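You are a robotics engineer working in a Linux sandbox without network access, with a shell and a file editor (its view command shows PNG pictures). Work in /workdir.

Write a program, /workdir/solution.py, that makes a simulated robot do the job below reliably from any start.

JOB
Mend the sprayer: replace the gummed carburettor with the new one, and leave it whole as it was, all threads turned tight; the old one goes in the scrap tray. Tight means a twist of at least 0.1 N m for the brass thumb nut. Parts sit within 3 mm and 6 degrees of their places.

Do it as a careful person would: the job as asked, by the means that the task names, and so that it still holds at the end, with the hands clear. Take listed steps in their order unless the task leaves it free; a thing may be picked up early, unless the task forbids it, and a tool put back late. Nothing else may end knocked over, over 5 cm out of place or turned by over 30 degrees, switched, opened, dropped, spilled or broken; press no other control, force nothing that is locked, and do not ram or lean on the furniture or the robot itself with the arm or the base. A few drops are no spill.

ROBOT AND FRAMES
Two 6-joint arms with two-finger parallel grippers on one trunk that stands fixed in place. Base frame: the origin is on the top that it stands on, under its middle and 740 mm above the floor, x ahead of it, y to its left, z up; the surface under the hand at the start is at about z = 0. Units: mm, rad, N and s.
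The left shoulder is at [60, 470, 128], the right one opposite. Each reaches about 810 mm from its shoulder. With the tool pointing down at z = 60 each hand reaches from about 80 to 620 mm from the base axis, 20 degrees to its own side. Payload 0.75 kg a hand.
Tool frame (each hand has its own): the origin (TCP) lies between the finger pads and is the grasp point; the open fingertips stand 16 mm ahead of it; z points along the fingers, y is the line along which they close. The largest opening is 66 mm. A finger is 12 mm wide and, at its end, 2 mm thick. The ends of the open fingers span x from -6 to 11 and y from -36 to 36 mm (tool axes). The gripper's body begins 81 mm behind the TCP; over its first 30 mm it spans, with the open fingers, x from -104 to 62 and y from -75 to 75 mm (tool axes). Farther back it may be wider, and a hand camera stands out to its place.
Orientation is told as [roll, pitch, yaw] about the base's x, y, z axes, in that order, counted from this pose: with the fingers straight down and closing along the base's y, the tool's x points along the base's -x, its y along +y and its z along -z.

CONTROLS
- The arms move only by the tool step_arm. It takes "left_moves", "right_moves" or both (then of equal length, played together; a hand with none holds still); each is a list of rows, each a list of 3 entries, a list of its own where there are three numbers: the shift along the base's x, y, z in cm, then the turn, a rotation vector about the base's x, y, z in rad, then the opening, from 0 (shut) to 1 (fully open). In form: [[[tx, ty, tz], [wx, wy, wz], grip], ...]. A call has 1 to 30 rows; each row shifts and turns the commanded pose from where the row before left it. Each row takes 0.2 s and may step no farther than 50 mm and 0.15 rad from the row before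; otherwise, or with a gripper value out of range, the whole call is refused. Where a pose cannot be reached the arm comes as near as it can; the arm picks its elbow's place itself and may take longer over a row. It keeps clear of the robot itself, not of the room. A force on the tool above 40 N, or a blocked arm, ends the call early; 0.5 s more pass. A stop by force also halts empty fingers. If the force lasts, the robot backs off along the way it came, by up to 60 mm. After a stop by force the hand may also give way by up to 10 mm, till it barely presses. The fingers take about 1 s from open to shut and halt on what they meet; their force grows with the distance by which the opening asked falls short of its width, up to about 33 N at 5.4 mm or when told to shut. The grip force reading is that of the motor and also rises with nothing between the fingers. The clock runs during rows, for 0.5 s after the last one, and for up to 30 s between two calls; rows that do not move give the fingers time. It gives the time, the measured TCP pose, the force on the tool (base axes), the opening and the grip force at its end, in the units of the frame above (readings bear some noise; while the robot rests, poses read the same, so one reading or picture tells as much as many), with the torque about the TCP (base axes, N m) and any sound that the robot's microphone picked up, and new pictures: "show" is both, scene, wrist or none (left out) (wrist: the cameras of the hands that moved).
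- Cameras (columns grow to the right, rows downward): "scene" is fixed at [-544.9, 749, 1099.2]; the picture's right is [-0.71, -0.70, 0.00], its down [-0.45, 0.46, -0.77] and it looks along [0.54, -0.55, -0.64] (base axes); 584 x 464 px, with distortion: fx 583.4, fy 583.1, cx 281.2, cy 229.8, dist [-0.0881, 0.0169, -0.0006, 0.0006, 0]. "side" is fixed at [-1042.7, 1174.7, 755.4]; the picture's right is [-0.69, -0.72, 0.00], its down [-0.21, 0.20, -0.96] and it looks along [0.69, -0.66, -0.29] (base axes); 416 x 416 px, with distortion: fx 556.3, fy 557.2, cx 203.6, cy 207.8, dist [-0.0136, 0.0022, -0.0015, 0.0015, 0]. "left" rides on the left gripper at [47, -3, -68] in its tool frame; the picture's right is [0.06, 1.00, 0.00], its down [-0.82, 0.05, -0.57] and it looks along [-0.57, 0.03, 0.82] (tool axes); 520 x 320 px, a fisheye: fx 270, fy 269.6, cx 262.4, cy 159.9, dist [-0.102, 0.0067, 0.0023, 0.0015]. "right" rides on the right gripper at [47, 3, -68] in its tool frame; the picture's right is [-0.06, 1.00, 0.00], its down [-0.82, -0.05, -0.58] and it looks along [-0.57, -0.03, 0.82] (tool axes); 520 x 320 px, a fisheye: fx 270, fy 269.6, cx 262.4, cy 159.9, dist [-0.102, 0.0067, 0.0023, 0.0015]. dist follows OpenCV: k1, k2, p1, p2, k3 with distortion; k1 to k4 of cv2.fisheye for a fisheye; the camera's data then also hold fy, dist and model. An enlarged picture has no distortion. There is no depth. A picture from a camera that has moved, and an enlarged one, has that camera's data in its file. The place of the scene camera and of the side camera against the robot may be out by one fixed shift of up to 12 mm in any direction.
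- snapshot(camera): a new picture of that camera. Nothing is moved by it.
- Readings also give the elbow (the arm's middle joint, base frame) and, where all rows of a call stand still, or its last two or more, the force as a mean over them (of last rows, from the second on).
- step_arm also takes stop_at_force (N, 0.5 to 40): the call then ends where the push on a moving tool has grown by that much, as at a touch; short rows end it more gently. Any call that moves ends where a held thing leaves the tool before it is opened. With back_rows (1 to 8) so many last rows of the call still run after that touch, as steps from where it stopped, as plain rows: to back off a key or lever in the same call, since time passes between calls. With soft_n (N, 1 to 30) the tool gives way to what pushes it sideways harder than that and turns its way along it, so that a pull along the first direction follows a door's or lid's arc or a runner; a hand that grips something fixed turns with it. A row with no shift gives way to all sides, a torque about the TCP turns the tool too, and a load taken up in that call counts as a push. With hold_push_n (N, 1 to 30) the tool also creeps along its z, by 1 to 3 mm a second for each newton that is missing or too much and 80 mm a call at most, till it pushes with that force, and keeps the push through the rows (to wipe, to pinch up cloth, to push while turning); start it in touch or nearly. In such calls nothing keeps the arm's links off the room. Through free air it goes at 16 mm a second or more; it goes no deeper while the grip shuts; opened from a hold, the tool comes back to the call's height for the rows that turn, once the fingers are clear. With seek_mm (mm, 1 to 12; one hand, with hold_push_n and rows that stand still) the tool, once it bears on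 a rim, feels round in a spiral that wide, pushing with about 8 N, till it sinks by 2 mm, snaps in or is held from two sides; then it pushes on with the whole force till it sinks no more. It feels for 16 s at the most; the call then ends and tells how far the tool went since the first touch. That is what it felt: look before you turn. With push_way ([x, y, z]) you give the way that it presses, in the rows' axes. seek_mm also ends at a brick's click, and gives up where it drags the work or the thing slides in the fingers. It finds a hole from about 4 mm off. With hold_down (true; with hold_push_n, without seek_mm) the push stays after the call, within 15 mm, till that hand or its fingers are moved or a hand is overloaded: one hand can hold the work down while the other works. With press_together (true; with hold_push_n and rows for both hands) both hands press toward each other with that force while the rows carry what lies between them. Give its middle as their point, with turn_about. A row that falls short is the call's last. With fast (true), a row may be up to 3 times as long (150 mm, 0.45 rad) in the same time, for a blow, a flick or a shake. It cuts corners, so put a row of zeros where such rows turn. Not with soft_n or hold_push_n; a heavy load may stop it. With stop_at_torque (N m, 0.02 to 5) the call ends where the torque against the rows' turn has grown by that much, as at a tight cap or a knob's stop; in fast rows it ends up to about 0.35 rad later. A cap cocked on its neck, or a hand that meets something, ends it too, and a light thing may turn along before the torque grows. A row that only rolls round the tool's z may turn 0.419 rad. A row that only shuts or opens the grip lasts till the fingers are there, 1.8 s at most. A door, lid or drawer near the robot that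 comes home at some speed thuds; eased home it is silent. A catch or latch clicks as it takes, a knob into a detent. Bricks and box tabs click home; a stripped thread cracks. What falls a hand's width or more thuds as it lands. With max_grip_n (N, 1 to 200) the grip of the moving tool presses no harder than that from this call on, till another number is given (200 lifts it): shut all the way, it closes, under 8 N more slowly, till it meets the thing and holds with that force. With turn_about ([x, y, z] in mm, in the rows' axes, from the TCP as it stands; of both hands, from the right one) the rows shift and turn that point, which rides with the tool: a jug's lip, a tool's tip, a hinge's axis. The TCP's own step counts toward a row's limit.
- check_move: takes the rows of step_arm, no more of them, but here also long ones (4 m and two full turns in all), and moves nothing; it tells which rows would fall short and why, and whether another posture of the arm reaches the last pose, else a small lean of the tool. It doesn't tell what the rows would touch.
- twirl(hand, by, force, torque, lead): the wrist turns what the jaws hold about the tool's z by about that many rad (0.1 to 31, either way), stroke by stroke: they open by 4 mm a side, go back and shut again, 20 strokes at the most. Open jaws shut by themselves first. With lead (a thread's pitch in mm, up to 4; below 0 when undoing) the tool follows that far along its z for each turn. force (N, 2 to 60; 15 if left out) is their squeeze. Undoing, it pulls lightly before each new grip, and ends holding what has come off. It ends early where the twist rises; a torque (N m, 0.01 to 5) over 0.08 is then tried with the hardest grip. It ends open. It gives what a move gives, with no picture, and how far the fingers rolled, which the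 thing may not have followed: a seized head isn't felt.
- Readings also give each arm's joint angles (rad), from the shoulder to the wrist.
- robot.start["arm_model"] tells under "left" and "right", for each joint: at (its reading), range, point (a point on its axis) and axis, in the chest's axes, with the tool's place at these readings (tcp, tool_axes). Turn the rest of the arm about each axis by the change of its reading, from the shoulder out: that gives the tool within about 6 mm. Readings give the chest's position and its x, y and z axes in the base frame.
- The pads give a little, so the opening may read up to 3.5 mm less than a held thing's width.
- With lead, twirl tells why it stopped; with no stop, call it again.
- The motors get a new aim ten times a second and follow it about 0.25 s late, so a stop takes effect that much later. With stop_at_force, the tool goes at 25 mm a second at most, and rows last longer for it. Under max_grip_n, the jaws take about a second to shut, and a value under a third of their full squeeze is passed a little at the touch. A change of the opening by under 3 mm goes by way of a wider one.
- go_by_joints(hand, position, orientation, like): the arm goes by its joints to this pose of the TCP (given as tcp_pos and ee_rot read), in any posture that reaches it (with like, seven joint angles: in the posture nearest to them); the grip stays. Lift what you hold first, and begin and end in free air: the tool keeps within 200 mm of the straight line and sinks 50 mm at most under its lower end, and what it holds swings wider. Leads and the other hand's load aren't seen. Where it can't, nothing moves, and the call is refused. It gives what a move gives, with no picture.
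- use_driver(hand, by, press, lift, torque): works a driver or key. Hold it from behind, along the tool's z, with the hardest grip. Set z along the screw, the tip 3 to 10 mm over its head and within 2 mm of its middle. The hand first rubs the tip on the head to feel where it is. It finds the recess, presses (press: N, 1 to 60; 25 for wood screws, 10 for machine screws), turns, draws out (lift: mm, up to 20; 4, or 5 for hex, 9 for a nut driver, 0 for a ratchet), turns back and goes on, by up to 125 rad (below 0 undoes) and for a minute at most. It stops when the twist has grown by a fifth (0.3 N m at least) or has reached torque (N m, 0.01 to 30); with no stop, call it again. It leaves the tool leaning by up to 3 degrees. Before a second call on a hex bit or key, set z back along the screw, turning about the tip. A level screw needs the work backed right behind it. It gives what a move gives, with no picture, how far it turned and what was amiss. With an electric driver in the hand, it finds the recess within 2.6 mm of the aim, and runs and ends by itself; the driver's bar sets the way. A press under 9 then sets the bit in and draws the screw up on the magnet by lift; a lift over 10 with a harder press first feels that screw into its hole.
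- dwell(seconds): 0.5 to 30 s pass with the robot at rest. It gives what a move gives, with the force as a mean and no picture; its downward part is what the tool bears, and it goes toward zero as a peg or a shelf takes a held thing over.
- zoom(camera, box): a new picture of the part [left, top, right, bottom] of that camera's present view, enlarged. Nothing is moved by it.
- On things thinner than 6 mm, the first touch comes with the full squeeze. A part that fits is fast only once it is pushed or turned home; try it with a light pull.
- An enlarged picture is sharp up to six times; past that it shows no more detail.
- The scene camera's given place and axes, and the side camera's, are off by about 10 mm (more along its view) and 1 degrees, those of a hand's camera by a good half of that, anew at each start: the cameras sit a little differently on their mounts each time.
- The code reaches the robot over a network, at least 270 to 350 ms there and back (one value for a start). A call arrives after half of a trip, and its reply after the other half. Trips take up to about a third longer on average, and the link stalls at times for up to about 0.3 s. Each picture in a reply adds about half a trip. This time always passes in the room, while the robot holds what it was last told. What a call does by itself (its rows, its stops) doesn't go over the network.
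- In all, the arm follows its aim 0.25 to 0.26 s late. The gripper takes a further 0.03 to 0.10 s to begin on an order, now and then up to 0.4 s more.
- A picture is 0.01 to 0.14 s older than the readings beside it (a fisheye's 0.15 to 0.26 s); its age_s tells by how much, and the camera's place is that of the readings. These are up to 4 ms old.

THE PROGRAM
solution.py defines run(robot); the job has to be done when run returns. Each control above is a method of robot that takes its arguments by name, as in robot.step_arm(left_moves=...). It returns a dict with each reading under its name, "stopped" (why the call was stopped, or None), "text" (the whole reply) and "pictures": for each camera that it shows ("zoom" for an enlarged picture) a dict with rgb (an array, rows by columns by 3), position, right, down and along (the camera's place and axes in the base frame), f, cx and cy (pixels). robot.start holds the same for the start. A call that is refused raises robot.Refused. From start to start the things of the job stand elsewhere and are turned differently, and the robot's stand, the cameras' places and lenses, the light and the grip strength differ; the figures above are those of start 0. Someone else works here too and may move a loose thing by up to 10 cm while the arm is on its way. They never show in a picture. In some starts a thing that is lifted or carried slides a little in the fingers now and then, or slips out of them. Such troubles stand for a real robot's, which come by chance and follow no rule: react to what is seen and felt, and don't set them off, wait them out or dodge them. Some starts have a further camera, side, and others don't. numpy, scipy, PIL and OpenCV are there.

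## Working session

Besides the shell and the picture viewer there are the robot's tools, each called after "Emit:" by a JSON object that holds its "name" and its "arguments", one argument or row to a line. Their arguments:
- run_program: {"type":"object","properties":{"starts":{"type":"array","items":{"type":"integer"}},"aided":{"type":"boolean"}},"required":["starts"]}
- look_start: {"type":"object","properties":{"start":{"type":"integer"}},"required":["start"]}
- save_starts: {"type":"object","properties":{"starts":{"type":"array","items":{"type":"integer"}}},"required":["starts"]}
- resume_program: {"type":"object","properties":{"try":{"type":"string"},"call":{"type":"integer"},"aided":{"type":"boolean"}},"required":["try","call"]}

Start 0 reads:
t: 0.0
left_tcp_pos: [300.8, 469.6, 325.3]
left_ee_rot: [0.002, 0.009, 0.0]
left_force: [0.1, 0.1, 0.7]
left_ft_torque: [-0.01, 0.04, 0.0]
left_opening: 66.1
left_grip_force: 0.0
left_joint angles: [0.003, -0.335, 0.0, 1.587, -0.002, 1.901, 0.002]
left_elbow: [17.9, 469.3, 432.9]
right_tcp_pos: [252.4, -140.4, 369.0]
right_ee_rot: [-0.012, 0.007, 0.005]
right_force: [-0.1, -0.9, -0.8]
right_ft_torque: [0.07, -0.03, 0.01]
right_opening: 66.0
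right_grip_force: 0.0
right_joint angles: [1.042, 0.26, 0.0, 0.724, 0.0, 2.171, 1.037]
right_elbow: [128.8, -353.8, 403.7]
chest position: [0.1, -0.1, 128.0]
chest axes: [[1.0, 0.0, 0.0], [0.0, 1.0, 0.0], [0.0, 0.0, 1.0]]
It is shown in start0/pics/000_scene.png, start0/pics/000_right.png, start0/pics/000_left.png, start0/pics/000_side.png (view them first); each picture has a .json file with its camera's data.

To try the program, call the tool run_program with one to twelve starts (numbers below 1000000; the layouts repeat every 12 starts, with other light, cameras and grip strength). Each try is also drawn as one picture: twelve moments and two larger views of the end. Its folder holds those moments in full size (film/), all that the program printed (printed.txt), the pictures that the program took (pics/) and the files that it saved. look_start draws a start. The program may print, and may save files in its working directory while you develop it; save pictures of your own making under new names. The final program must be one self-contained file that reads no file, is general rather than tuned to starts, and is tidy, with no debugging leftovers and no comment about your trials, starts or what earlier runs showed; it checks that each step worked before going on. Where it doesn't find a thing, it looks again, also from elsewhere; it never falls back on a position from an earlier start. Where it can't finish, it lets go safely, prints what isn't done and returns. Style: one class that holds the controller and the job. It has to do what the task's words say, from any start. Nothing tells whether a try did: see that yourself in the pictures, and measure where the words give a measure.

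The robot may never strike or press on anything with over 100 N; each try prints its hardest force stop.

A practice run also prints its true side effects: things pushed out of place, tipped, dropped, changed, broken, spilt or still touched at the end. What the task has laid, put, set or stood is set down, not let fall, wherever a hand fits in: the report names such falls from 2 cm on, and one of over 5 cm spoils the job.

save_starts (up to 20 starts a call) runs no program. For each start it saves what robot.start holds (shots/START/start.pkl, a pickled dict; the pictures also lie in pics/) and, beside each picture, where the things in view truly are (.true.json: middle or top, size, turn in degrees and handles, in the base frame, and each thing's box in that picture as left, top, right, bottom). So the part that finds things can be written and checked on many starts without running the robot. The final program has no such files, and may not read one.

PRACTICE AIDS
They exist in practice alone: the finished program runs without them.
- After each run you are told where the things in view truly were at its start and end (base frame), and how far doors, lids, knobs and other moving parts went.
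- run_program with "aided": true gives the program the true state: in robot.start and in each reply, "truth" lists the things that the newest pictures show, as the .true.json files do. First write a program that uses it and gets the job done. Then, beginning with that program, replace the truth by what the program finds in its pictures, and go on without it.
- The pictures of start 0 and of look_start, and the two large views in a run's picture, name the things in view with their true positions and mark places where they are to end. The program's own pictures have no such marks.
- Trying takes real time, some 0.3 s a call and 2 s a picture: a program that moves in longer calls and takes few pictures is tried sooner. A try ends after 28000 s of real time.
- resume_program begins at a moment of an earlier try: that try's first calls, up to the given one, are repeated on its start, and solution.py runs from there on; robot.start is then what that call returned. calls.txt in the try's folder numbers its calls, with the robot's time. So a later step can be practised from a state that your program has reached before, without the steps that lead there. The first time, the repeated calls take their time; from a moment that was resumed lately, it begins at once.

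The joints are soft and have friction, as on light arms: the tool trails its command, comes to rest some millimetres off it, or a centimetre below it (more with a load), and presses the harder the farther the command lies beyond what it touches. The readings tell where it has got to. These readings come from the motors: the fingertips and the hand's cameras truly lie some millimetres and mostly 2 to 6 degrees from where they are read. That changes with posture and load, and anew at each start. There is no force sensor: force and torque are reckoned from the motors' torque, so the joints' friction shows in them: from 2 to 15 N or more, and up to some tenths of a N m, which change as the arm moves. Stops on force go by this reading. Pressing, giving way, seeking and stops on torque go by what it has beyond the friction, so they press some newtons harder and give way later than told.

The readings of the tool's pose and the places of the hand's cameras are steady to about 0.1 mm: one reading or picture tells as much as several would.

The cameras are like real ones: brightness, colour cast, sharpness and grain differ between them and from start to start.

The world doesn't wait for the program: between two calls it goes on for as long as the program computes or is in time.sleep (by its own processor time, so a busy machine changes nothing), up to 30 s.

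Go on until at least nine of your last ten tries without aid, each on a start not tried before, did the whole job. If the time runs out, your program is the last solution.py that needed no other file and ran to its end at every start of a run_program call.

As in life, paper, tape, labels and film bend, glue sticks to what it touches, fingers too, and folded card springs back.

```bash
cd /workdir && ls -laR . | head -50 && cat start0/pics/*.json | head -150; nproc; free -g; python3 -V
```

```text
.:
total 16
drwxr-xr-x  4 agent agent 4096 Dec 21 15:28 .
drwxr-xr-x 22 root  root  4096 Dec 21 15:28 ..
drwxr-xr-x  2 agent agent 4096 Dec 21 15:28 pics
drwxr-xr-x  3 agent agent 4096 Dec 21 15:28 start0

./pics:
total 8
drwxr-xr-x 2 agent agent 4096 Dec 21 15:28 .
drwxr-xr-x 4 agent agent 4096 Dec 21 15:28 ..

./start0:
total 12
drwxr-xr-x 3 agent agent 4096 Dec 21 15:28 .
drwxr-xr-x 4 agent agent 4096 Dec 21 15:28 ..
drwxr-xr-x 2 agent agent 4096 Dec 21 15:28 pics

./start0/pics:
total 1000
drwxr-xr-x 2 agent agent   4096 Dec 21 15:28 .
drwxr-xr-x 3 agent agent   4096 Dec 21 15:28 ..
-rw-r--r-- 1 agent agent    269 Jan  1  1970 000_left.json
-rw-r--r-- 1 agent agent 195846 Jan  1  1970 000_left.png
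-rw-r--r-- 1 agent agent    271 Jan  1  1970 000_right.json
-rw-r--r-- 1 agent agent 217193 Jan  1  1970 000_right.png
-rw-r--r-- 1 agent agent    276 Jan  1  1970 000_scene.json
-rw-r--r-- 1 agent agent 343559 Jan  1  1970 000_scene.png
-rw-r--r-- 1 agent agent    278 Jan  1  1970 000_side.json
-rw-r--r-- 1 agent agent 234549 Jan  1  1970 000_side.png
{"position": [254.6, 466.5, 394.4], "right": [-0.0598, 0.9983, 0.0026], "down": [0.8217, 0.0477, 0.568], "along": [0.5668, 0.0361, -0.8231], "f": 270.0, "cx": 262.4, "cy": 159.9, "fy": 269.6, "dist": [-0.102, 0.0067, 0.0023, 0.0015], "model": "fisheye", "age_s": 0.175}{"position": [204.3, -137.4, 438.2], "right": [0.0546, 0.9984, -0.012], "down": [0.8203, -0.0379, 0.5706], "along": [0.5694, -0.041, -0.8211], "f": 270.0, "cx": 262.4, "cy": 159.9, "fy": 269.6, "dist": [-0.102, 0.0067, 0.0023, 0.0015], "model": "fisheye", "age_s": 0.202}{"position": [-544.9, 749.0, 1099.2], "right": [-0.711, -0.7032, 0.0], "down": [-0.4514, 0.4564, -0.7668], "along": [0.5392, -0.5452, -0.6419], "f": 583.4, "cx": 281.2, "cy": 229.8, "fy": 583.1, "dist": [-0.0881, 0.0169, -0.0006, 0.0006, 0], "model": "radial", "age_s": 0.017}{"position": [-1042.7, 1174.7, 755.4], "right": [-0.6896, -0.7242, 0.0], "down": [-0.2084, 0.1984, -0.9577], "along": [0.6936, -0.6604, -0.2878], "f": 556.3, "cx": 203.6, "cy": 207.8, "fy": 557.2, "dist": [-0.0136, 0.0022, -0.0015, 0.0015, 0], "model": "radial", "age_s": 0.021}2
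               total        used        free      shared  buff/cache   available
Mem:               3           0           3           0           0           3
Swap:              0           0           0
Python 3.13.15
```

View /workdir/start0/pics/000_scene.png

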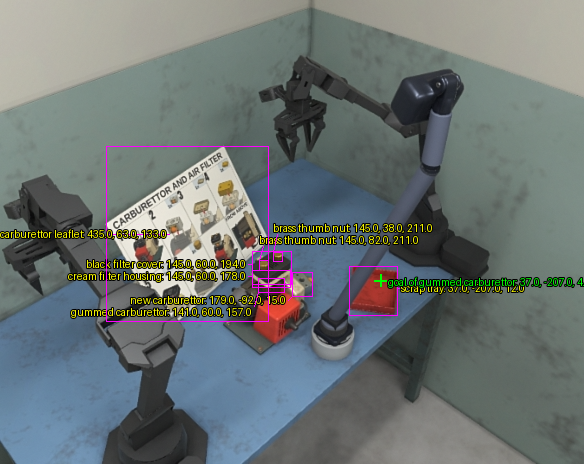

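View /workdir/start0/pics/000_right.png

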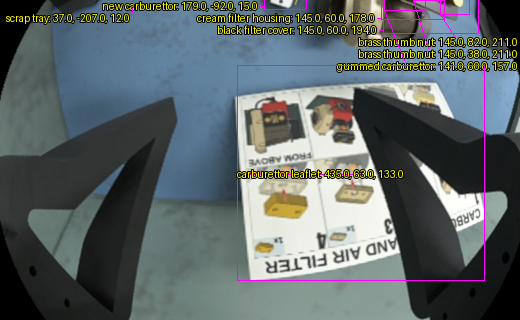

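View /workdir/start0/pics/000_left.png

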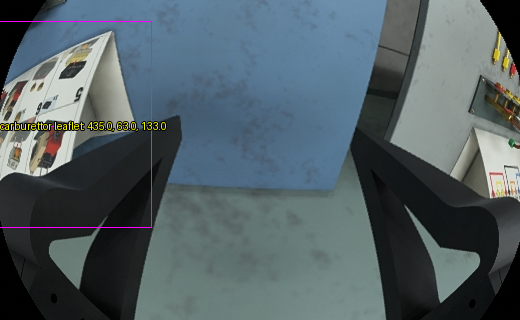

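View /workdir/start0/pics/000_side.png

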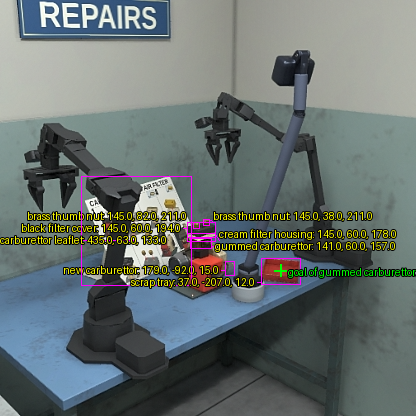

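Emit:
{"name": "save_starts", "arguments": {
  "starts": [0,1,2,3,4,5,6,7,8,9,10,11]
}}

```text
shots/0: start.pkl, pics/000_scene.true.json, pics/000_right.true.json, pics/000_left.true.json, pics/000_side.true.json
shots/1: start.pkl, pics/000_scene.true.json, pics/000_right.true.json, pics/000_left.true.json, pics/000_side.true.json
shots/2: start.pkl, pics/000_scene.true.json, pics/000_right.true.json, pics/000_left.true.json, pics/000_side.true.json
shots/3: start.pkl, pics/000_scene.true.json, pics/000_right.true.json, pics/000_left.true.json, pics/000_side.true.json
shots/4: start.pkl, pics/000_scene.true.json, pics/000_right.true.json, pics/000_left.true.json, pics/000_side.true.json
shots/5: start.pkl, pics/000_scene.true.json, pics/000_right.true.json, pics/000_left.true.json, pics/000_side.true.json
shots/6: start.pkl, pics/000_scene.true.json, pics/000_right.true.json, pics/000_left.true.json, pics/000_side.true.json
shots/7: start.pkl, pics/000_scene.true.json, pics/000_right.true.json, pics/000_left.true.json, pics/000_side.true.json
shots/8: start.pkl, pics/000_scene.true.json, pics/000_right.true.json, pics/000_left.true.json, pics/000_side.true.json
shots/9: start.pkl, pics/000_scene.true.json, pics/000_right.true.json, pics/000_left.true.json, pics/000_side.true.json
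shots/10: start.pkl, pics/000_scene.true.json, pics/000_right.true.json, pics/000_left.true.json, pics/000_side.true.json
shots/11: start.pkl, pics/000_scene.true.json, pics/000_right.true.json, pics/000_left.true.json, pics/000_side.true.json
```

```bash
cd /workdir && ls -R shots/0 && cat shots/0/pics/000_scene.true.json && python3 -c "
import pickle
d=pickle.load(open('shots/0/start.pkl','rb'))
for k,v in d.items():
    if k=='pictures':
        for c,p in v.items(): print(c,{a:(b if a!='rgb' else b.shape) for a,b in p.items()})
    else: print(k,':',v)
"; pip list 2>/dev/null
```

```text
shots/0:
pics
start.pkl

shots/0/pics:
000_left.json
000_left.png
000_left.true.json
000_right.json
000_right.png
000_right.true.json
000_scene.json
000_scene.png
000_scene.true.json
000_side.json
000_side.png
000_side.true.json
{"time_s": 0.0, "things": [{"name": "new carburettor", "centre": [179.0, -92.0, 15.0], "size": [57.0, 57.0, 30.0], "yaw": -15.0, "tilt": 0, "foot_top_z": [0.0, 30.0], "box": [292, 272, 312, 296]}, {"name": "cream filter housing", "centre": [145.0, 60.0, 178.0], "size": [76.0, 56.0, 12.0], "yaw": -90.0, "tilt": 0, "foot_top_z": [172.0, 184.0], "box": [252, 270, 290, 287]}, {"name": "black filter cover", "centre": [145.0, 60.0, 194.0], "size": [76.0, 56.0, 20.0], "yaw": -90.0, "tilt": 0, "foot_top_z": [184.0, 204.0], "box": [252, 251, 291, 284]}, {"name": "brass thumb nut", "centre": [145.0, 82.0, 211.0], "size": [20.0, 19.0, 15.0], "yaw": -90.0, "tilt": 0, "foot_top_z": [204.0, 219.0], "box": [259, 260, 268, 270]}, {"name": "brass thumb nut", "centre": [145.0, 38.0, 211.0], "size": [20.0, 19.0, 15.0], "yaw": -90.0, "tilt": 0, "foot_top_z": [204.0, 219.0], "box": [273, 252, 282, 261]}, {"name": "gummed carburettor", "centre": [141.0, 60.0, 157.0], "size": [57.0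, 57.0, 30.0], "yaw": -90.0, "tilt": 0, "foot_top_z": [142.0, 172.0], "box": [258, 278, 284, 292]}, {"name": "scrap tray", "top": [37.0, -207.0, 4.0], "size": [130.0, 110.0], "yaw": 125.0}, {"name": "carburettor leaflet", "centre": [435.0, 63.0, 133.0], "size": [420.0, 193.0, 265.0], "yaw": -80.0, "tilt": 0, "foot_top_z": [0.0, 265.0], "box": [106, 146, 268, 321]}, {"name": "scrap tray", "centre": [37.0, -207.0, 12.0], "size": [140.0, 120.0, 24.0], "yaw": 125.0, "tilt": 0, "foot_top_z": [0.0, 24.0], "box": [349, 266, 397, 315]}]}stopped : None
text : t: 0.0
left_tcp_pos: [300.8, 469.6, 325.3]
left_ee_rot: [0.002, 0.009, 0.0]
left_force: [0.1, 0.1, 0.7]
left_ft_torque: [-0.01, 0.04, 0.0]
left_opening: 66.1
left_grip_force: 0.0
left_joint angles: [0.003, -0.335, 0.0, 1.587, -0.002, 1.901, 0.002]
left_elbow: [17.9, 469.3, 432.9]
right_tcp_pos: [252.4, -140.4, 369.0]
right_ee_rot: [-0.012, 0.007, 0.005]
right_force: [-0.1, -0.9, -0.8]
right_ft_torque: [0.07, -0.03, 0.01]
right_opening: 66.0
right_grip_force: 0.0
right_joint angles: [1.042, 0.26, 0.0, 0.724, 0.0, 2.171, 1.037]
right_elbow: [128.8, -353.8, 403.7]
chest position: [0.1, -0.1, 128.0]
chest axes: [[1.0, 0.0, 0.0], [0.0, 1.0, 0.0], [0.0, 0.0, 1.0]]
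t : 0.0
left_tcp_pos : [300.8, 469.6, 325.3]
left_ee_rot : [0.002, 0.009, 0.0]
left_force : [0.1, 0.1, 0.7]
left_ft_torque : [-0.01, 0.04, 0.0]
left_opening : 66.1
left_grip_force : 0.0
left_joint angles : [0.003, -0.335, 0.0, 1.587, -0.002, 1.901, 0.002]
left_elbow : [17.9, 469.3, 432.9]
right_tcp_pos : [252.4, -140.4, 369.0]
right_ee_rot : [-0.012, 0.007, 0.005]
right_force : [-0.1, -0.9, -0.8]
right_ft_torque : [0.07, -0.03, 0.01]
right_opening : 66.0
right_grip_force : 0.0
right_joint angles : [1.042, 0.26, 0.0, 0.724, 0.0, 2.171, 1.037]
right_elbow : [128.8, -353.8, 403.7]
chest position : [0.1, -0.1, 128.0]
chest axes : [[1.0, 0.0, 0.0], [0.0, 1.0, 0.0], [0.0, 0.0, 1.0]]
scene {'position': array([-544.9,  749. , 1099.2]), 'right': array([-0.711 , -0.7032,  0.    ]), 'down': array([-0.4514,  0.4564, -0.7668]), 'along': array([ 0.5392, -0.5452, -0.6419]), 'f': 583.4, 'cx': 281.2, 'cy': 229.8, 'fy': 583.1, 'dist': array([-0.0881,  0.0169, -0.0006,  0.0006,  0.    ]), 'model': 'radial', 'age_s': 0.017, 'rgb': (464, 584, 3)}
right {'position': array([ 204.3, -137.4,  438.2]), 'right': array([ 0.0546,  0.9984, -0.012 ]), 'down': array([ 0.8203, -0.0379,  0.5706]), 'along': array([ 0.5694, -0.041 , -0.8211]), 'f': 270.0, 'cx': 262.4, 'cy': 159.9, 'fy': 269.6, 'dist': array([-0.102 ,  0.0067,  0.0023,  0.0015]), 'model': 'fisheye', 'age_s': 0.202, 'rgb': (320, 520, 3)}
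left {'position': array([254.6, 466.5, 394.4]), 'right': array([-0.0598,  0.9983,  0.0026]), 'down': array([0.8217, 0.0477, 0.568 ]), 'along': array([ 0.5668,  0.0361, -0.8231]), 'f': 270.0, 'cx': 262.4, 'cy': 159.9, 'fy': 269.6, 'dist': array([-0.102 ,  0.0067,  0.0023,  0.0015]), 'model': 'fisheye', 'age_s': 0.175, 'rgb': (320, 520, 3)}
side {'position': array([-1042.7,  1174.7,   755.4]), 'right': array([-0.6896, -0.7242,  0.    ]), 'down': array([-0.2084,  0.1984, -0.9577]), 'along': array([ 0.6936, -0.6604, -0.2878]), 'f': 556.3, 'cx': 203.6, 'cy': 207.8, 'fy': 557.2, 'dist': array([-0.0136,  0.0022, -0.0015,  0.0015,  0.    ]), 'model': 'radial', 'age_s': 0.021, 'rgb': (416, 416, 3)}
arm_model : {'left': {'at': [0.00349, -0.33458, 0.0, 1.58581, -0.00209, 1.89997, 0.0014], 'range': [[-3.05433, 3.05433], [-1.81514, 1.22173], [0.0, 0.0], [0.03491, 3.10669], [-3.05433, 3.05433], [-1.8326, 2.19911], [-3.05433, 3.05433]], 'point': [[60.0, 470.0, -48.0], [60.0, 470.0, 0.0], [60.0, 470.0, 0.0], [17.7, 470.2, 303.0], [207.6, 469.5, 365.8], [302.6, 469.1, 397.2], [301.5, 469.3, 292.5]], 'axis': [[0.0, 0.0, -1.0], [0.0036, 1.0, 0.0], [0.0, 0.0, 0.0], [0.0036, 1.0, 0.0], [-0.9494, 0.0034, -0.3142], [0.0029, 1.0, 0.002], [0.0096, -0.0021, 1.0]], 'slides': [False, False, False, False, False, False, False], 'tcp': [300.7, 469.5, 197.5], 'tool_axes': [[-1.0, 0.0007, 0.0088], [0.0007, 1.0, 0.002], [-0.0088, 0.0021, -1.0]]}, 'right': {'at': [1.04266, 0.25953, 0.0, 0.72431, 0.00017, 2.17154, 1.03742], 'range': [[-3.05433, 3.05433], [-1.81514, 1.22173], [0.0, 0.0], [0.03491, 3.10669], [-3.05433, 3.05433], [-1.8326, 2.19911], [-3.05433, 3.05433]], 'point': [[60.0, -470.0, -48.0], [60.0, -470.0, 0.0], [60.0, -470.0, 0.0], [127.8, -353.8, 274.7], [211.7, -209.9, 385.4], [253.7, -138.0, 440.8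], [253.0, -139.3, 336.1]], 'axis': [[0.0, 0.0, 1.0], [-0.8637, 0.504, 0.0], [0.0, 0.0, 0.0], [-0.8637, 0.504, 0.0], [0.4196, 0.7192, 0.5537], [-0.8638, 0.5039, 0.0001], [-0.0071, -0.0119, -0.9999]], 'slides': [False, False, False, False, False, False, False], 'tcp': [252.4, -140.4, 241.1], 'tool_axes': [[-1.0, -0.0044, 0.0063], [-0.0045, 0.9999, -0.0119], [-0.0063, -0.0119, -0.9999]]}}
```

```bash
cd /workdir && python3 -c "
import pickle,json,glob
from PIL import Image
import numpy as np
ims=[]
for s in range(12):
    d=pickle.load(open(f'shots/{s}/start.pkl','rb'))
    print(s,list(d['pictures']),d['left_tcp_pos'],d['right_tcp_pos'],d['chest position'],d['pictures']['scene']['position'],d['pictures']['scene']['rgb'].shape, d['pictures']['scene']['f'])
    t=json.load(open(f'shots/{s}/pics/000_scene.true.json'))
    for x in t['things']: print('    ',x['name'],x.get('centre',x.get('top')),x['size'],x['yaw'])
    ims.append(d['pictures']['scene']['rgb'])
H=max(i.shape[0] for i in ims);W=max(i.shape[1] for i in ims)
for k in range(2):
    M=np.zeros((2*H,3*W,3),np.uint8)
    for j in range(6):
        i=ims[k*6+j];M[(j//3)*H:(j//3)*H+i.shape[0],(j%3)*W:(j%3)*W+i.shape[1]]=i
    Image.fromarray(M).save(f'/tmp/m{k}.png')
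"; python3 -c "
import numpy,scipy,cv2,PIL;print(numpy.__version__,scipy.__version__,cv2.__version__,PIL.__version__)"; python3 -c "import matplotlib"; python3 -c "import torch"; python3 -c "import sklearn"; which gcc g++
```

```text
0 ['scene', 'right', 'left', 'side'] [300.8, 469.6, 325.3] [252.4, -140.4, 369.0] [0.1, -0.1, 128.0] [-544.9  749.  1099.2] (464, 584, 3) 583.4
     new carburettor [179.0, -92.0, 15.0] [57.0, 57.0, 30.0] -15.0
     cream filter housing [145.0, 60.0, 178.0] [76.0, 56.0, 12.0] -90.0
     black filter cover [145.0, 60.0, 194.0] [76.0, 56.0, 20.0] -90.0
     brass thumb nut [145.0, 82.0, 211.0] [20.0, 19.0, 15.0] -90.0
     brass thumb nut [145.0, 38.0, 211.0] [20.0, 19.0, 15.0] -90.0
     gummed carburettor [141.0, 60.0, 157.0] [57.0, 57.0, 30.0] -90.0
     scrap tray [37.0, -207.0, 4.0] [130.0, 110.0] 125.0
     carburettor leaflet [435.0, 63.0, 133.0] [420.0, 193.0, 265.0] -80.0
     scrap tray [37.0, -207.0, 12.0] [140.0, 120.0, 24.0] 125.0
1 ['scene', 'right', 'left', 'side'] [300.4, 470.5, 324.6] [295.7, -194.5, 369.1] [-0.0, -0.2, 127.9] [-519.5  517.9  673.2] (464, 584, 3) 583.4
     new carburettor [126.0, -248.0, 15.0] [57.0, 57.0, 30.0] -90.0
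     cream filter housing [145.0, 60.0, 178.0] [76.0, 56.0, 12.0] -90.0
     black filter cover [145.0, 60.0, 194.0] [76.0, 56.0, 20.0] -90.0
     brass thumb nut [145.0, 82.0, 211.0] [20.0, 19.0, 15.0] -90.0
     brass thumb nut [145.0, 38.0, 211.0] [20.0, 19.0, 15.0] -90.0
     gummed carburettor [141.0, 60.0, 157.0] [57.0, 57.0, 30.0] -90.0
     scrap tray [181.0, -116.0, 4.0] [130.0, 110.0] 171.0
     carburettor leaflet [408.0, -5.0, 133.0] [420.0, 193.0, 265.0] -80.0
     scrap tray [181.0, -116.0, 12.0] [140.0, 120.0, 24.0] 171.0
2 ['scene', 'right', 'left', 'side'] [300.5, 469.9, 325.4] [252.4, -140.3, 368.7] [-0.1, -0.1, 128.0] [-427.8 -226.8  905.1] (464, 584, 3) 486.5
     new carburettor [205.0, -102.0, 15.0] [57.0, 57.0, 30.0] -6.0
     cream filter housing [145.0, 60.0, 178.0] [76.0, 56.0, 12.0] -90.0
     yellow filter foam [145.0, 60.0, 186.0] [66.0, 46.0, 21.0] -90.0
     black filter cover [145.0, 60.0, 194.0] [76.0, 56.0, 20.0] -90.0
     brass thumb nut [145.0, 82.0, 211.0] [20.0, 19.0, 15.0] -90.0
     brass thumb nut [145.0, 38.0, 211.0] [20.0, 19.0, 15.0] -90.0
     gummed carburettor [141.0, 60.0, 157.0] [57.0, 57.0, 30.0] -90.0
     scrap tray [13.0, -211.0, 4.0] [130.0, 110.0] 110.0
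     carburettor leaflet [445.0, 32.0, 133.0] [420.0, 193.0, 265.0] -106.0
     scrap tray [13.0, -211.0, 12.0] [140.0, 120.0, 24.0] 110.0
3 ['scene', 'right', 'left', 'side'] [270.0, 320.3, 370.0] [300.8, -469.5, 325.2] [-0.0, -0.0, 127.9] [ 650.4 -488.6  957.3] (464, 584, 3) 583.4
     new carburettor [257.0, 176.0, 15.0] [57.0, 57.0, 30.0] -119.0
     cream filter housing [155.0, 40.0, 178.0] [76.0, 56.0, 12.0] 90.0
     black filter cover [155.0, 40.0, 194.0] [76.0, 56.0, 20.0] 90.0
     brass thumb nut [155.0, 18.0, 211.0] [20.0, 19.0, 15.0] 90.0
     brass thumb nut [155.0, 62.0, 211.0] [20.0, 19.0, 15.0] 90.0
     gummed carburettor [159.0, 40.0, 157.0] [57.0, 57.0, 30.0] 90.0
     scrap tray [235.0, 390.0, 4.0] [130.0, 110.0] 90.0
     scrap tray [235.0, 390.0, 12.0] [140.0, 120.0, 24.0] 90.0
4 ['scene', 'right', 'left', 'side'] [300.4, 469.8, 325.2] [289.8, -300.7, 370.0] [-0.3, 0.1, 127.9] [-231.  -499.1  872.5] (464, 584, 3) 451.6
     new carburettor [208.0, -155.0, 16.0] [57.0, 57.0, 30.0] -162.0
     cream filter housing [145.0, -40.0, 178.0] [76.0, 56.0, 12.0] -90.0
     black filter cover [145.0, -40.0, 194.0] [76.0, 56.0, 20.0] -90.0
     brass thumb nut [145.0, -18.0, 211.0] [20.0, 19.0, 15.0] -90.0
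     brass thumb nut [145.0, -62.0, 211.0] [20.0, 19.0, 15.0] -90.0
     gummed carburettor [140.0, -40.0, 157.0] [57.0, 57.0, 30.0] -90.0
     scrap tray [39.0, -201.0, 4.0] [130.0, 110.0] -112.0
5 ['scene', 'right', 'left', 'side'] [300.7, 470.3, 324.7] [305.3, -334.3, 370.2] [0.0, -0.1, 128.2] [-346.4 -467.7  953.4] (464, 584, 3) 487.5
     new carburettor [-3.0, -147.0, 15.0] [57.0, 57.0, 30.0] -36.0
     cream filter housing [145.0, -40.0, 178.0] [76.0, 56.0, 12.0] -90.0
     black filter cover [145.0, -40.0, 194.0] [76.0, 56.0, 20.0] -90.0
     brass thumb nut [145.0, -18.0, 211.0] [20.0, 19.0, 15.0] -90.0
     brass thumb nut [145.0, -62.0, 211.0] [20.0, 19.0, 15.0] -90.0
     gummed carburettor [140.0, -40.0, 157.0] [57.0, 57.0, 30.0] -90.0
     scrap tray [142.0, -291.0, 4.0] [130.0, 110.0] -101.0
     scrap tray [142.0, -291.0, 12.0] [140.0, 120.0, 24.0] -101.0
6 ['scene', 'right', 'left', 'side'] [272.5, 226.0, 369.5] [300.5, -470.4, 324.8] [0.0, 0.0, 127.9] [ 635.2 -406.6 1001.2] (464, 584, 3) 583.4
     new carburettor [302.0, -26.0, 15.0] [57.0, 57.0, 30.0] -3.0
     cream filter housing [155.0, 40.0, 178.0] [76.0, 56.0, 12.0] 90.0
     black filter cover [155.0, 40.0, 194.0] [76.0, 56.0, 20.0] 90.0
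     brass thumb nut [155.0, 18.0, 211.0] [20.0, 19.0, 15.0] 90.0
     brass thumb nut [155.0, 62.0, 211.0] [20.0, 19.0, 15.0] 90.0
     gummed carburettor [159.0, 40.0, 157.0] [57.0, 57.0, 30.0] 90.0
     scrap tray [230.0, 286.0, 4.0] [130.0, 110.0] 75.0
     scrap tray [230.0, 286.0, 12.0] [140.0, 120.0, 24.0] 75.0
7 ['scene', 'right', 'left', 'side'] [300.7, 470.0, 325.4] [267.4, -322.4, 370.2] [-0.1, 0.1, 127.8] [-514.5 -401.2  724.8] (464, 584, 3) 506.9
     new carburettor [161.0, -203.0, 15.0] [57.0, 57.0, 30.0] 27.0
     cream filter housing [145.0, -40.0, 178.0] [76.0, 56.0, 12.0] -90.0
     black filter cover [145.0, -40.0, 194.0] [76.0, 56.0, 20.0] -90.0
     brass thumb nut [145.0, -18.0, 211.0] [20.0, 19.0, 15.0] -90.0
     brass thumb nut [145.0, -62.0, 211.0] [20.0, 19.0, 15.0] -90.0
     gummed carburettor [141.0, -40.0, 157.0] [57.0, 57.0, 30.0] -90.0
     scrap tray [28.0, -171.0, 4.0] [130.0, 110.0] 6.0
8 ['scene', 'right', 'left', 'side'] [300.5, 470.3, 324.4] [300.2, -469.7, 325.5] [0.1, -0.0, 128.0] [-451.1  484.8  915.6] (464, 584, 3) 583.4
     new carburettor [224.0, -113.0, 15.0] [57.0, 57.0, 30.0] -107.0
     cream filter housing [145.0, 60.0, 178.0] [76.0, 56.0, 12.0] -90.0
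     black filter cover [145.0, 60.0, 194.0] [76.0, 56.0, 20.0] -90.0
     brass thumb nut [145.0, 82.0, 211.0] [20.0, 19.0, 15.0] -90.0
     brass thumb nut [145.0, 38.0, 211.0] [20.0, 19.0, 15.0] -90.0
     gummed carburettor [141.0, 60.0, 157.0] [57.0, 57.0, 30.0] -90.0
     scrap tray [16.0, -196.0, 4.0] [130.0, 110.0] 179.0
9 ['scene', 'right', 'left', 'side'] [258.0, 329.7, 370.5] [300.5, -470.4, 324.9] [-0.0, 0.0, 128.1] [ 670.1 -586.   862.2] (464, 584, 3) 539.7
     new carburettor [277.0, 192.0, 15.0] [57.0, 57.0, 30.0] -44.0
     cream filter housing [155.0, 40.0, 178.0] [76.0, 56.0, 12.0] 90.0
     black filter cover [155.0, 40.0, 194.0] [76.0, 56.0, 20.0] 90.0
     brass thumb nut [155.0, 18.0, 211.0] [20.0, 19.0, 15.0] 90.0
     brass thumb nut [155.0, 62.0, 211.0] [20.0, 19.0, 15.0] 90.0
     gummed carburettor [159.0, 40.0, 157.0] [57.0, 57.0, 30.0] 90.0
     scrap tray [235.0, 390.0, 4.0] [130.0, 110.0] 90.0
     scrap tray [235.0, 390.0, 12.0] [140.0, 120.0, 24.0] 90.0
10 ['scene', 'right', 'left', 'side'] [263.4, 236.8, 369.4] [300.9, -469.8, 325.3] [0.0, -0.1, 128.1] [-239.1  417.1  887.9] (464, 584, 3) 493.0
     new carburettor [38.0, 120.0, 15.0] [57.0, 57.0, 30.0] -140.0
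     cream filter housing [145.0, 60.0, 178.0] [76.0, 56.0, 12.0] -90.0
     yellow filter foam [145.0, 60.0, 186.0] [66.0, 46.0, 21.0] -90.0
     black filter cover [145.0, 60.0, 194.0] [76.0, 56.0, 20.0] -90.0
     brass thumb nut [145.0, 82.0, 211.0] [20.0, 19.0, 15.0] -90.0
     brass thumb nut [145.0, 38.0, 211.0] [20.0, 19.0, 15.0] -90.0
     gummed carburettor [141.0, 60.0, 157.0] [57.0, 57.0, 30.0] -90.0
     scrap tray [44.0, -165.0, 4.0] [130.0, 110.0] 147.0
     carburettor leaflet [351.0, 72.0, 133.0] [420.0, 193.0, 265.0] -89.0
11 ['scene', 'right', 'left', 'side'] [301.4, 470.0, 364.7] [286.9, -304.9, 369.8] [-0.1, 0.2, 128.0] [-534.3 -373.   677.8] (464, 584, 3) 477.6
     new carburettor [222.0, -207.0, 15.0] [57.0, 57.0, 30.0] -18.0
     cream filter housing [145.0, -40.0, 178.0] [76.0, 56.0, 12.0] -90.0
     black filter cover [145.0, -40.0, 194.0] [76.0, 56.0, 20.0] -90.0
     brass thumb nut [145.0, -18.0, 211.0] [20.0, 19.0, 15.0] -90.0
     brass thumb nut [145.0, -62.0, 211.0] [20.0, 19.0, 15.0] -90.0
     gummed carburettor [140.0, -40.0, 157.0] [57.0, 57.0, 30.0] -90.0
     scrap tray [19.0, -224.0, 4.0] [130.0, 110.0] -179.0
2.3.5 1.16.1 4.12.0 12.3.0Traceback (most recent call last):
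  File "<string>", line 1, in <module>
    import matplotlib
ModuleNotFoundError: No module named 'matplotlib'
Traceback (most recent call last):
  File "<string>", line 1, in <module>
    import torch
ModuleNotFoundError: No module named 'torch'
Traceback (most recent call last):
  File "<string>", line 1, in <module>
    import sklearn
ModuleNotFoundError: No module named 'sklearn'
which: no gcc in (/usr/local/sbin:/usr/local/bin:/usr/sbin:/usr/bin:/sbin:/bin)
which: no g++ in (/usr/local/sbin:/usr/local/bin:/usr/sbin:/usr/bin:/sbin:/bin)
```

View /tmp/m0.png

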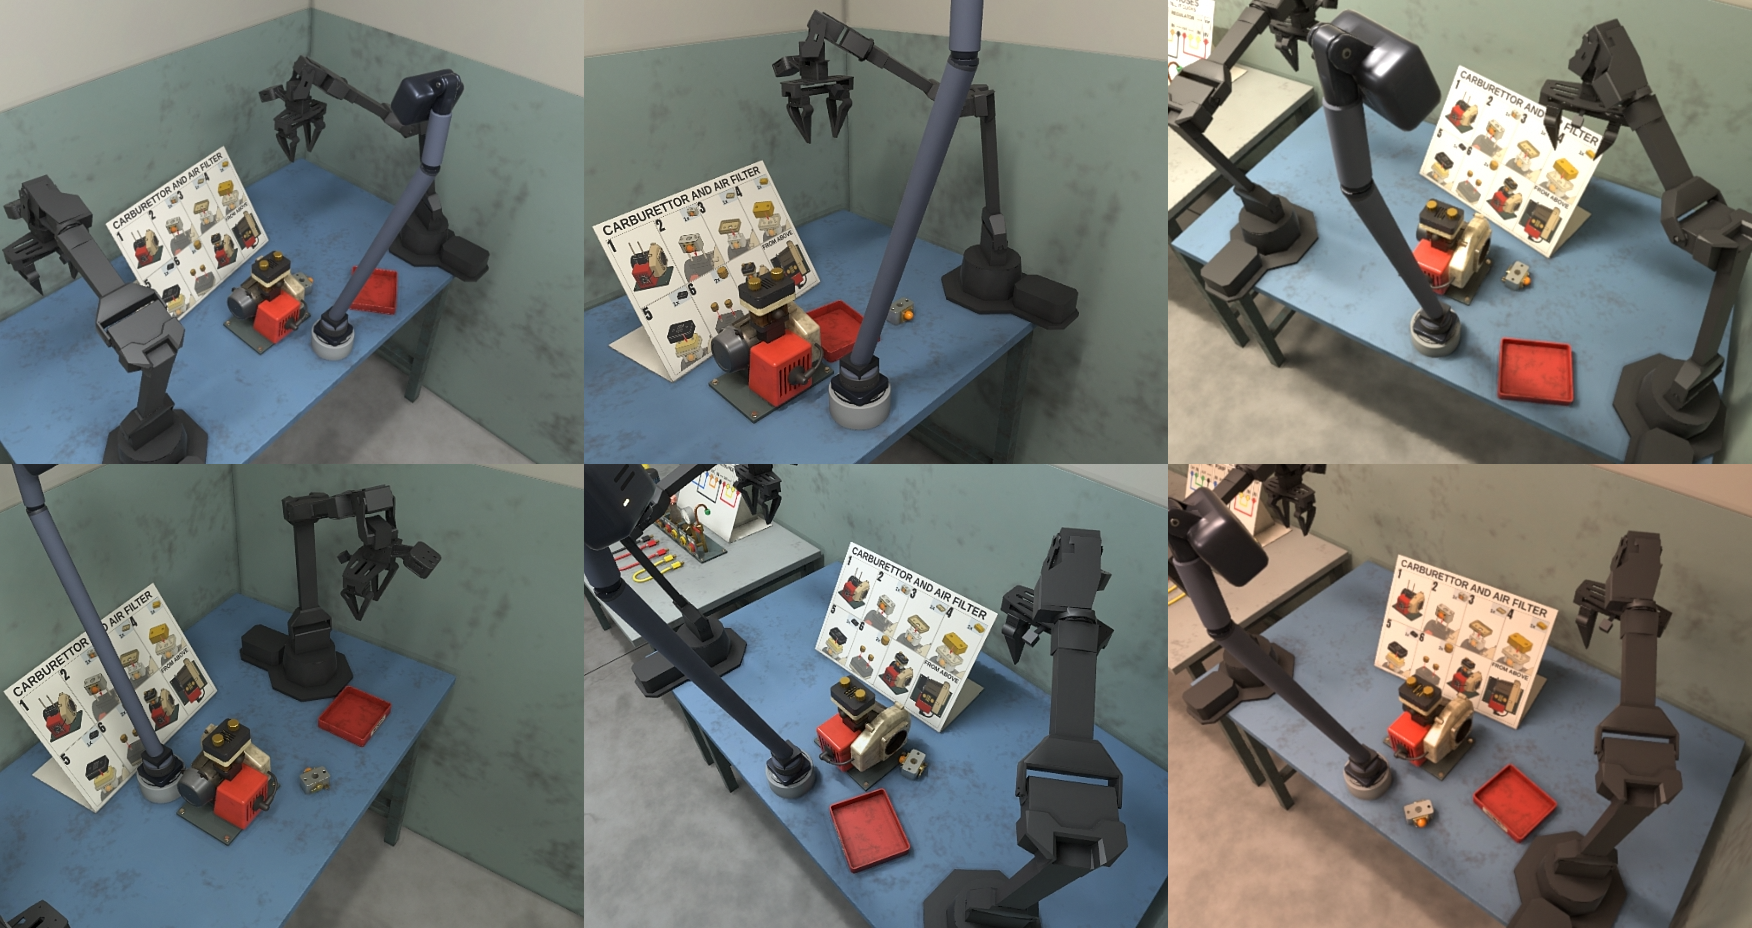

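View /tmp/m1.png

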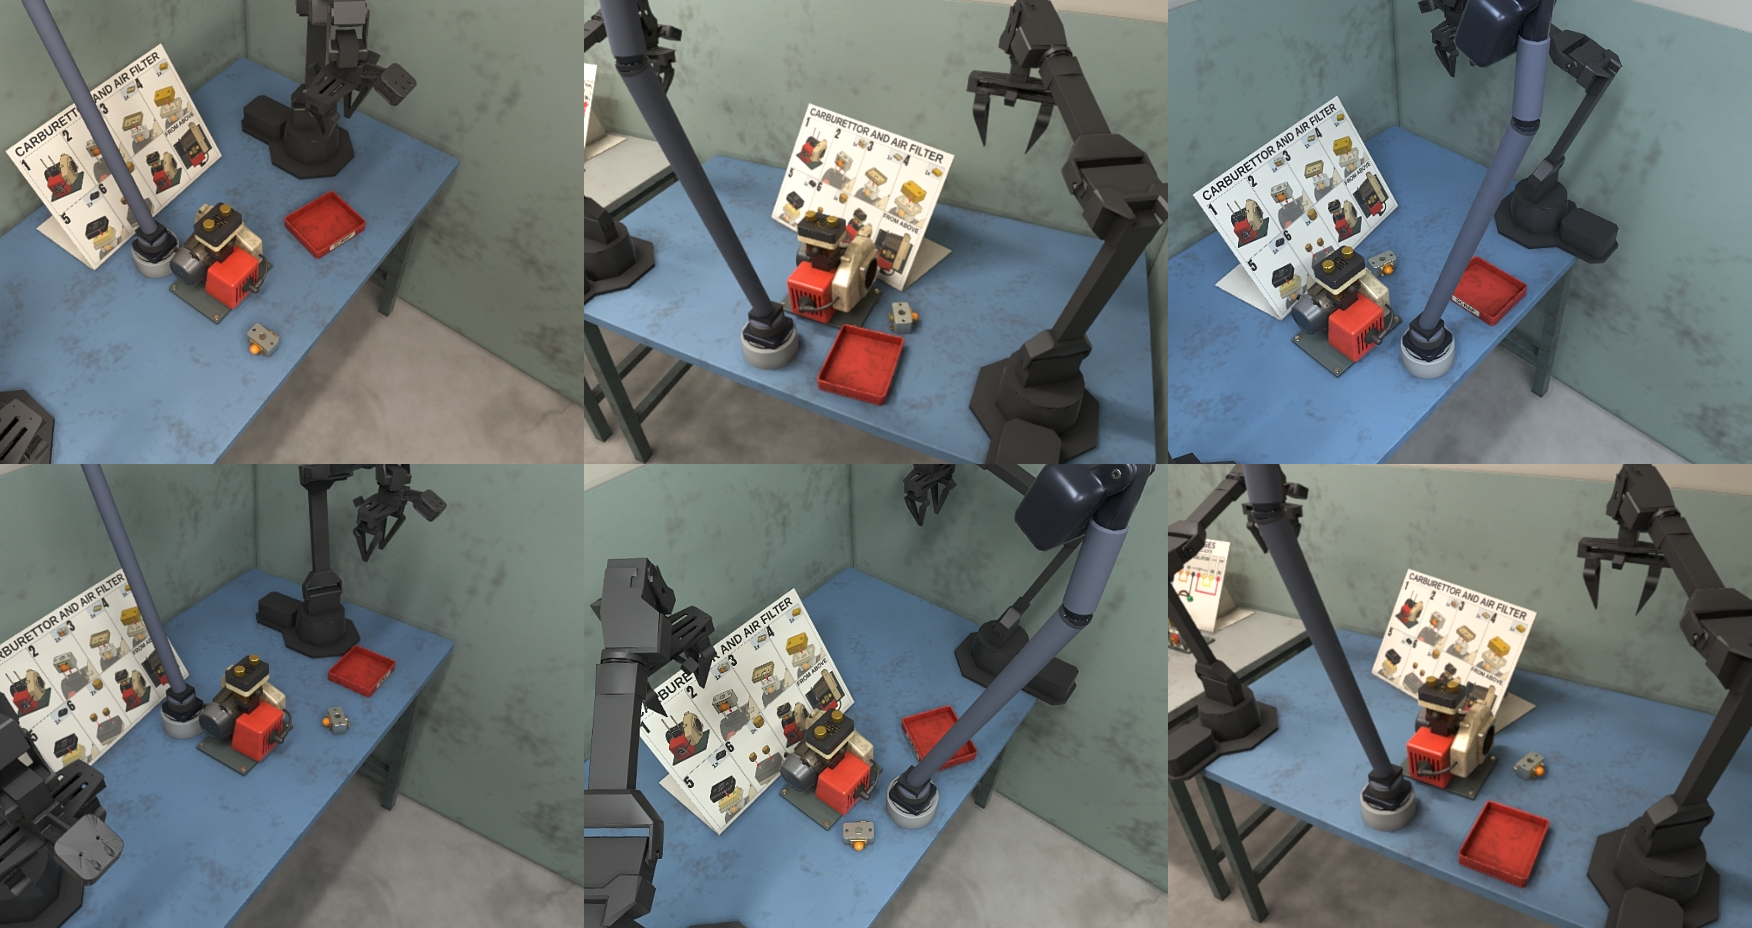

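```bash
cd /workdir && cat > solution.py <<'EOF'
import numpy as np
def run(robot):
    s=robot.start
    print(s.keys())
    for t in s['truth']: print(t)
    for box in ([220,90,390,250],[230,95,310,175],[290,105,370,185],[190,160,300,250],[260,160,360,250],[195,195,305,305],[295,290,345,340]):
        r=robot.zoom(camera='scene',box=box)
        print(r['text'], {k:(v if k!='rgb' else v.shape) for k,v in r['pictures']['zoom'].items()})
EOF
```

```text
(no output)
```

Emit:
{"name": "run_program", "arguments": {
  "starts": [4],
  "aided": true
}}

```text
start 4: the program ran to its end; ended at 4 s after 7 calls; force stops 0; side effects: none; picture: runs/002_start4/film.png
truly, at the start (base frame, mm): new carburettor middle [208.0, -155.0, 16.0], turned -162.0 degrees; cream filter housing middle [145.0, -40.0, 178.0], turned -90.0 degrees; black filter cover middle [145.0, -40.0, 194.0], turned -90.0 degrees; brass thumb nut middle [145.0, -18.0, 211.0], turned -90.0 degrees; brass thumb nut middle [145.0, -62.0, 211.0], turned -90.0 degrees; gummed carburettor middle [140.0, -40.0, 157.0], turned -90.0 degrees; scrap tray top [39.0, -201.0, 4.0], turned -112.0 degrees
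truly, at the end (base frame, mm): new carburettor middle [208.0, -155.0, 16.0], turned -162.0 degrees; cream filter housing middle [145.0, -40.0, 178.0], turned -90.0 degrees; black filter cover middle [145.0, -40.0, 194.0], turned -90.0 degrees; brass thumb nut middle [145.0, -18.0, 211.0], turned -90.0 degrees; brass thumb nut middle [145.0, -62.0, 211.0], turned -90.0 degrees; gummed carburettor middle [140.0, -40.0, 157.0], turned -90.0 degrees; scrap tray top [39.0, -201.0, 4.0], turned -112.0 degrees
name': 'brass thumb nut', 'centre': [145.0, -62.0, 211.0], 'size': [20.0, 19.0, 15.0], 'yaw': -90.0, 'tilt': 0, 'foot_top_z': [204.0, 219.0]}
{'name': 'gummed carburettor', 'centre': [140.0, -40.0, 157.0], 'size': [57.0, 57.0, 30.0], 'yaw': -90.0, 'tilt': 0, 'foot_top_z': [142.0, 172.0]}
{'name': 'scrap tray', 'top': [39.0, -201.0, 4.0], 'size': [130.0, 110.0], 'yaw': -112.0}
2.85 times; it has an f, cx and cy of its own {'position': array([-231. , -499.1,  872.5]), 'right': array([ 0.7401, -0.6725,  0.    ]), 'down': array([-0.501 , -0.5513, -0.6671]), 'along': array([ 0.4487,  0.4937, -0.745 ]), 'f': 1288.2, 'cx': 223.1, 'cy': 404.0, 'age_s': 0.018, 'rgb': (462, 584, 3)}
5.70 times; it has an f, cx and cy of its own {'position': array([-231. , -499.1,  872.5]), 'right': array([ 0.7401, -0.6725,  0.    ]), 'down': array([-0.501 , -0.5513, -0.6671]), 'along': array([ 0.4487,  0.4937, -0.745 ]), 'f': 2572.2, 'cx': 356.4, 'cy': 774.9, 'age_s': 0.026, 'rgb': (462, 584, 3)}
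5.69 times; it has an f, cx and cy of its own {'position': array([-231. , -499.1,  872.5]), 'right': array([ 0.7401, -0.6725,  0.    ]), 'down': array([-0.501 , -0.5513, -0.6671]), 'along': array([ 0.4487,  0.4937, -0.745 ]), 'f': 2569.4, 'cx': 11.9, 'cy': 717.0, 'age_s': 0.047, 'rgb': (462, 584, 3)}
5.10 times; it has an f, cx and cy of its own {'position': array([-231. , -499.1,  872.5]), 'right': array([ 0.7401, -0.6725,  0.    ]), 'down': array([-0.501 , -0.5513, -0.6671]), 'along': array([ 0.4487,  0.4937, -0.745 ]), 'f': 2304.9, 'cx': 478.1, 'cy': 358.2, 'age_s': 0.041, 'rgb': (462, 584, 3)}
5.11 times; it has an f, cx and cy of its own {'position': array([-231. , -499.1,  872.5]), 'right': array([ 0.7401, -0.6725,  0.    ]), 'down': array([-0.501 , -0.5513, -0.6671]), 'along': array([ 0.4487,  0.4937, -0.745 ]), 'f': 2309.4, 'cx': 143.7, 'cy': 358.5, 'age_s': 0.026, 'rgb': (462, 584, 3)}
4.17 times; it has an f, cx and cy of its own {'position': array([-231. , -499.1,  872.5]), 'right': array([ 0.7401, -0.6725,  0.    ]), 'down': array([-0.501 , -0.5513, -0.6671]), 'along': array([ 0.4487,  0.4937, -0.745 ]), 'f': 1885.3, 'cx': 423.1, 'cy': 145.9, 'age_s': 0.027, 'rgb': (462, 584, 3)}
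9.10 times; it has an f, cx and cy of its own {'position': array([-231. , -499.1,  872.5]), 'right': array([ 0.7401, -0.6725,  0.    ]), 'down': array([-0.501 , -0.5513, -0.6671]), 'along': array([ 0.4487,  0.4937, -0.745 ]), 'f': 4110.1, 'cx': -63.6, 'cy': -549.4, 'age_s': 0.042, 'rgb': (462, 584, 3)}
```

```bash
cd /workdir && ls -R runs/002_start4 && cat runs/002_start4/calls.txt && cat > mont.py <<'EOF'
import sys,numpy as np
from PIL import Image, ImageDraw
def mont(files,out,cols=3,scale=1.0,label=True):
    ims=[Image.open(f).convert('RGB') if isinstance(f,str) else Image.fromarray(f) for f in files]
    ims=[i.resize((int(i.width*scale),int(i.height*scale)),Image.LANCZOS) for i in ims]
    W=max(i.width for i in ims);H=max(i.height for i in ims)
    rows=(len(ims)+cols-1)//cols
    M=Image.new('RGB',(W*min(cols,len(ims)),H*rows))
    d=ImageDraw.Draw(M)
    for k,i in enumerate(ims):
        M.paste(i,((k%cols)*W,(k//cols)*H))
        if label and isinstance(files[k],str): d.text(((k%cols)*W+3,(k//cols)*H+3),files[k].split('/')[-1],fill=(255,255,0))
    M.save(out)
if __name__=='__main__':
    mont(sys.argv[3:],'/tmp/m.png',int(sys.argv[1]),float(sys.argv[2]))
EOF
python3 mont.py 3 1 $(ls runs/002_start4/pics/*zoom*.png | tail -6)
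```

```text
runs/002_start4:
calls.txt
film
film.png
pics
printed.txt
solution.py

runs/002_start4/film:
00_0s.png
01_0s.png
02_0s.png
03_0s.png
04_0s.png
05_0s.png
06_4s.png
07_4s.png
08_4s.png
09_4s.png
10_4s.png
11_4s.png

runs/002_start4/pics:
000_left.json
000_left.png
000_right.json
000_right.png
000_scene.json
000_scene.png
000_side.json
000_side.png
001_zoom.json
001_zoom.png
002_zoom.json
002_zoom.png
003_zoom.json
003_zoom.png
004_zoom.json
004_zoom.png
005_zoom.json
005_zoom.png
006_zoom.json
006_zoom.png
007_zoom.json
007_zoom.png
1 0.3 s zoom
2 0.8 s zoom
3 1.3 s zoom
4 1.9 s zoom
5 2.4 s zoom
6 3.0 s zoom
7 3.6 s zoom
```

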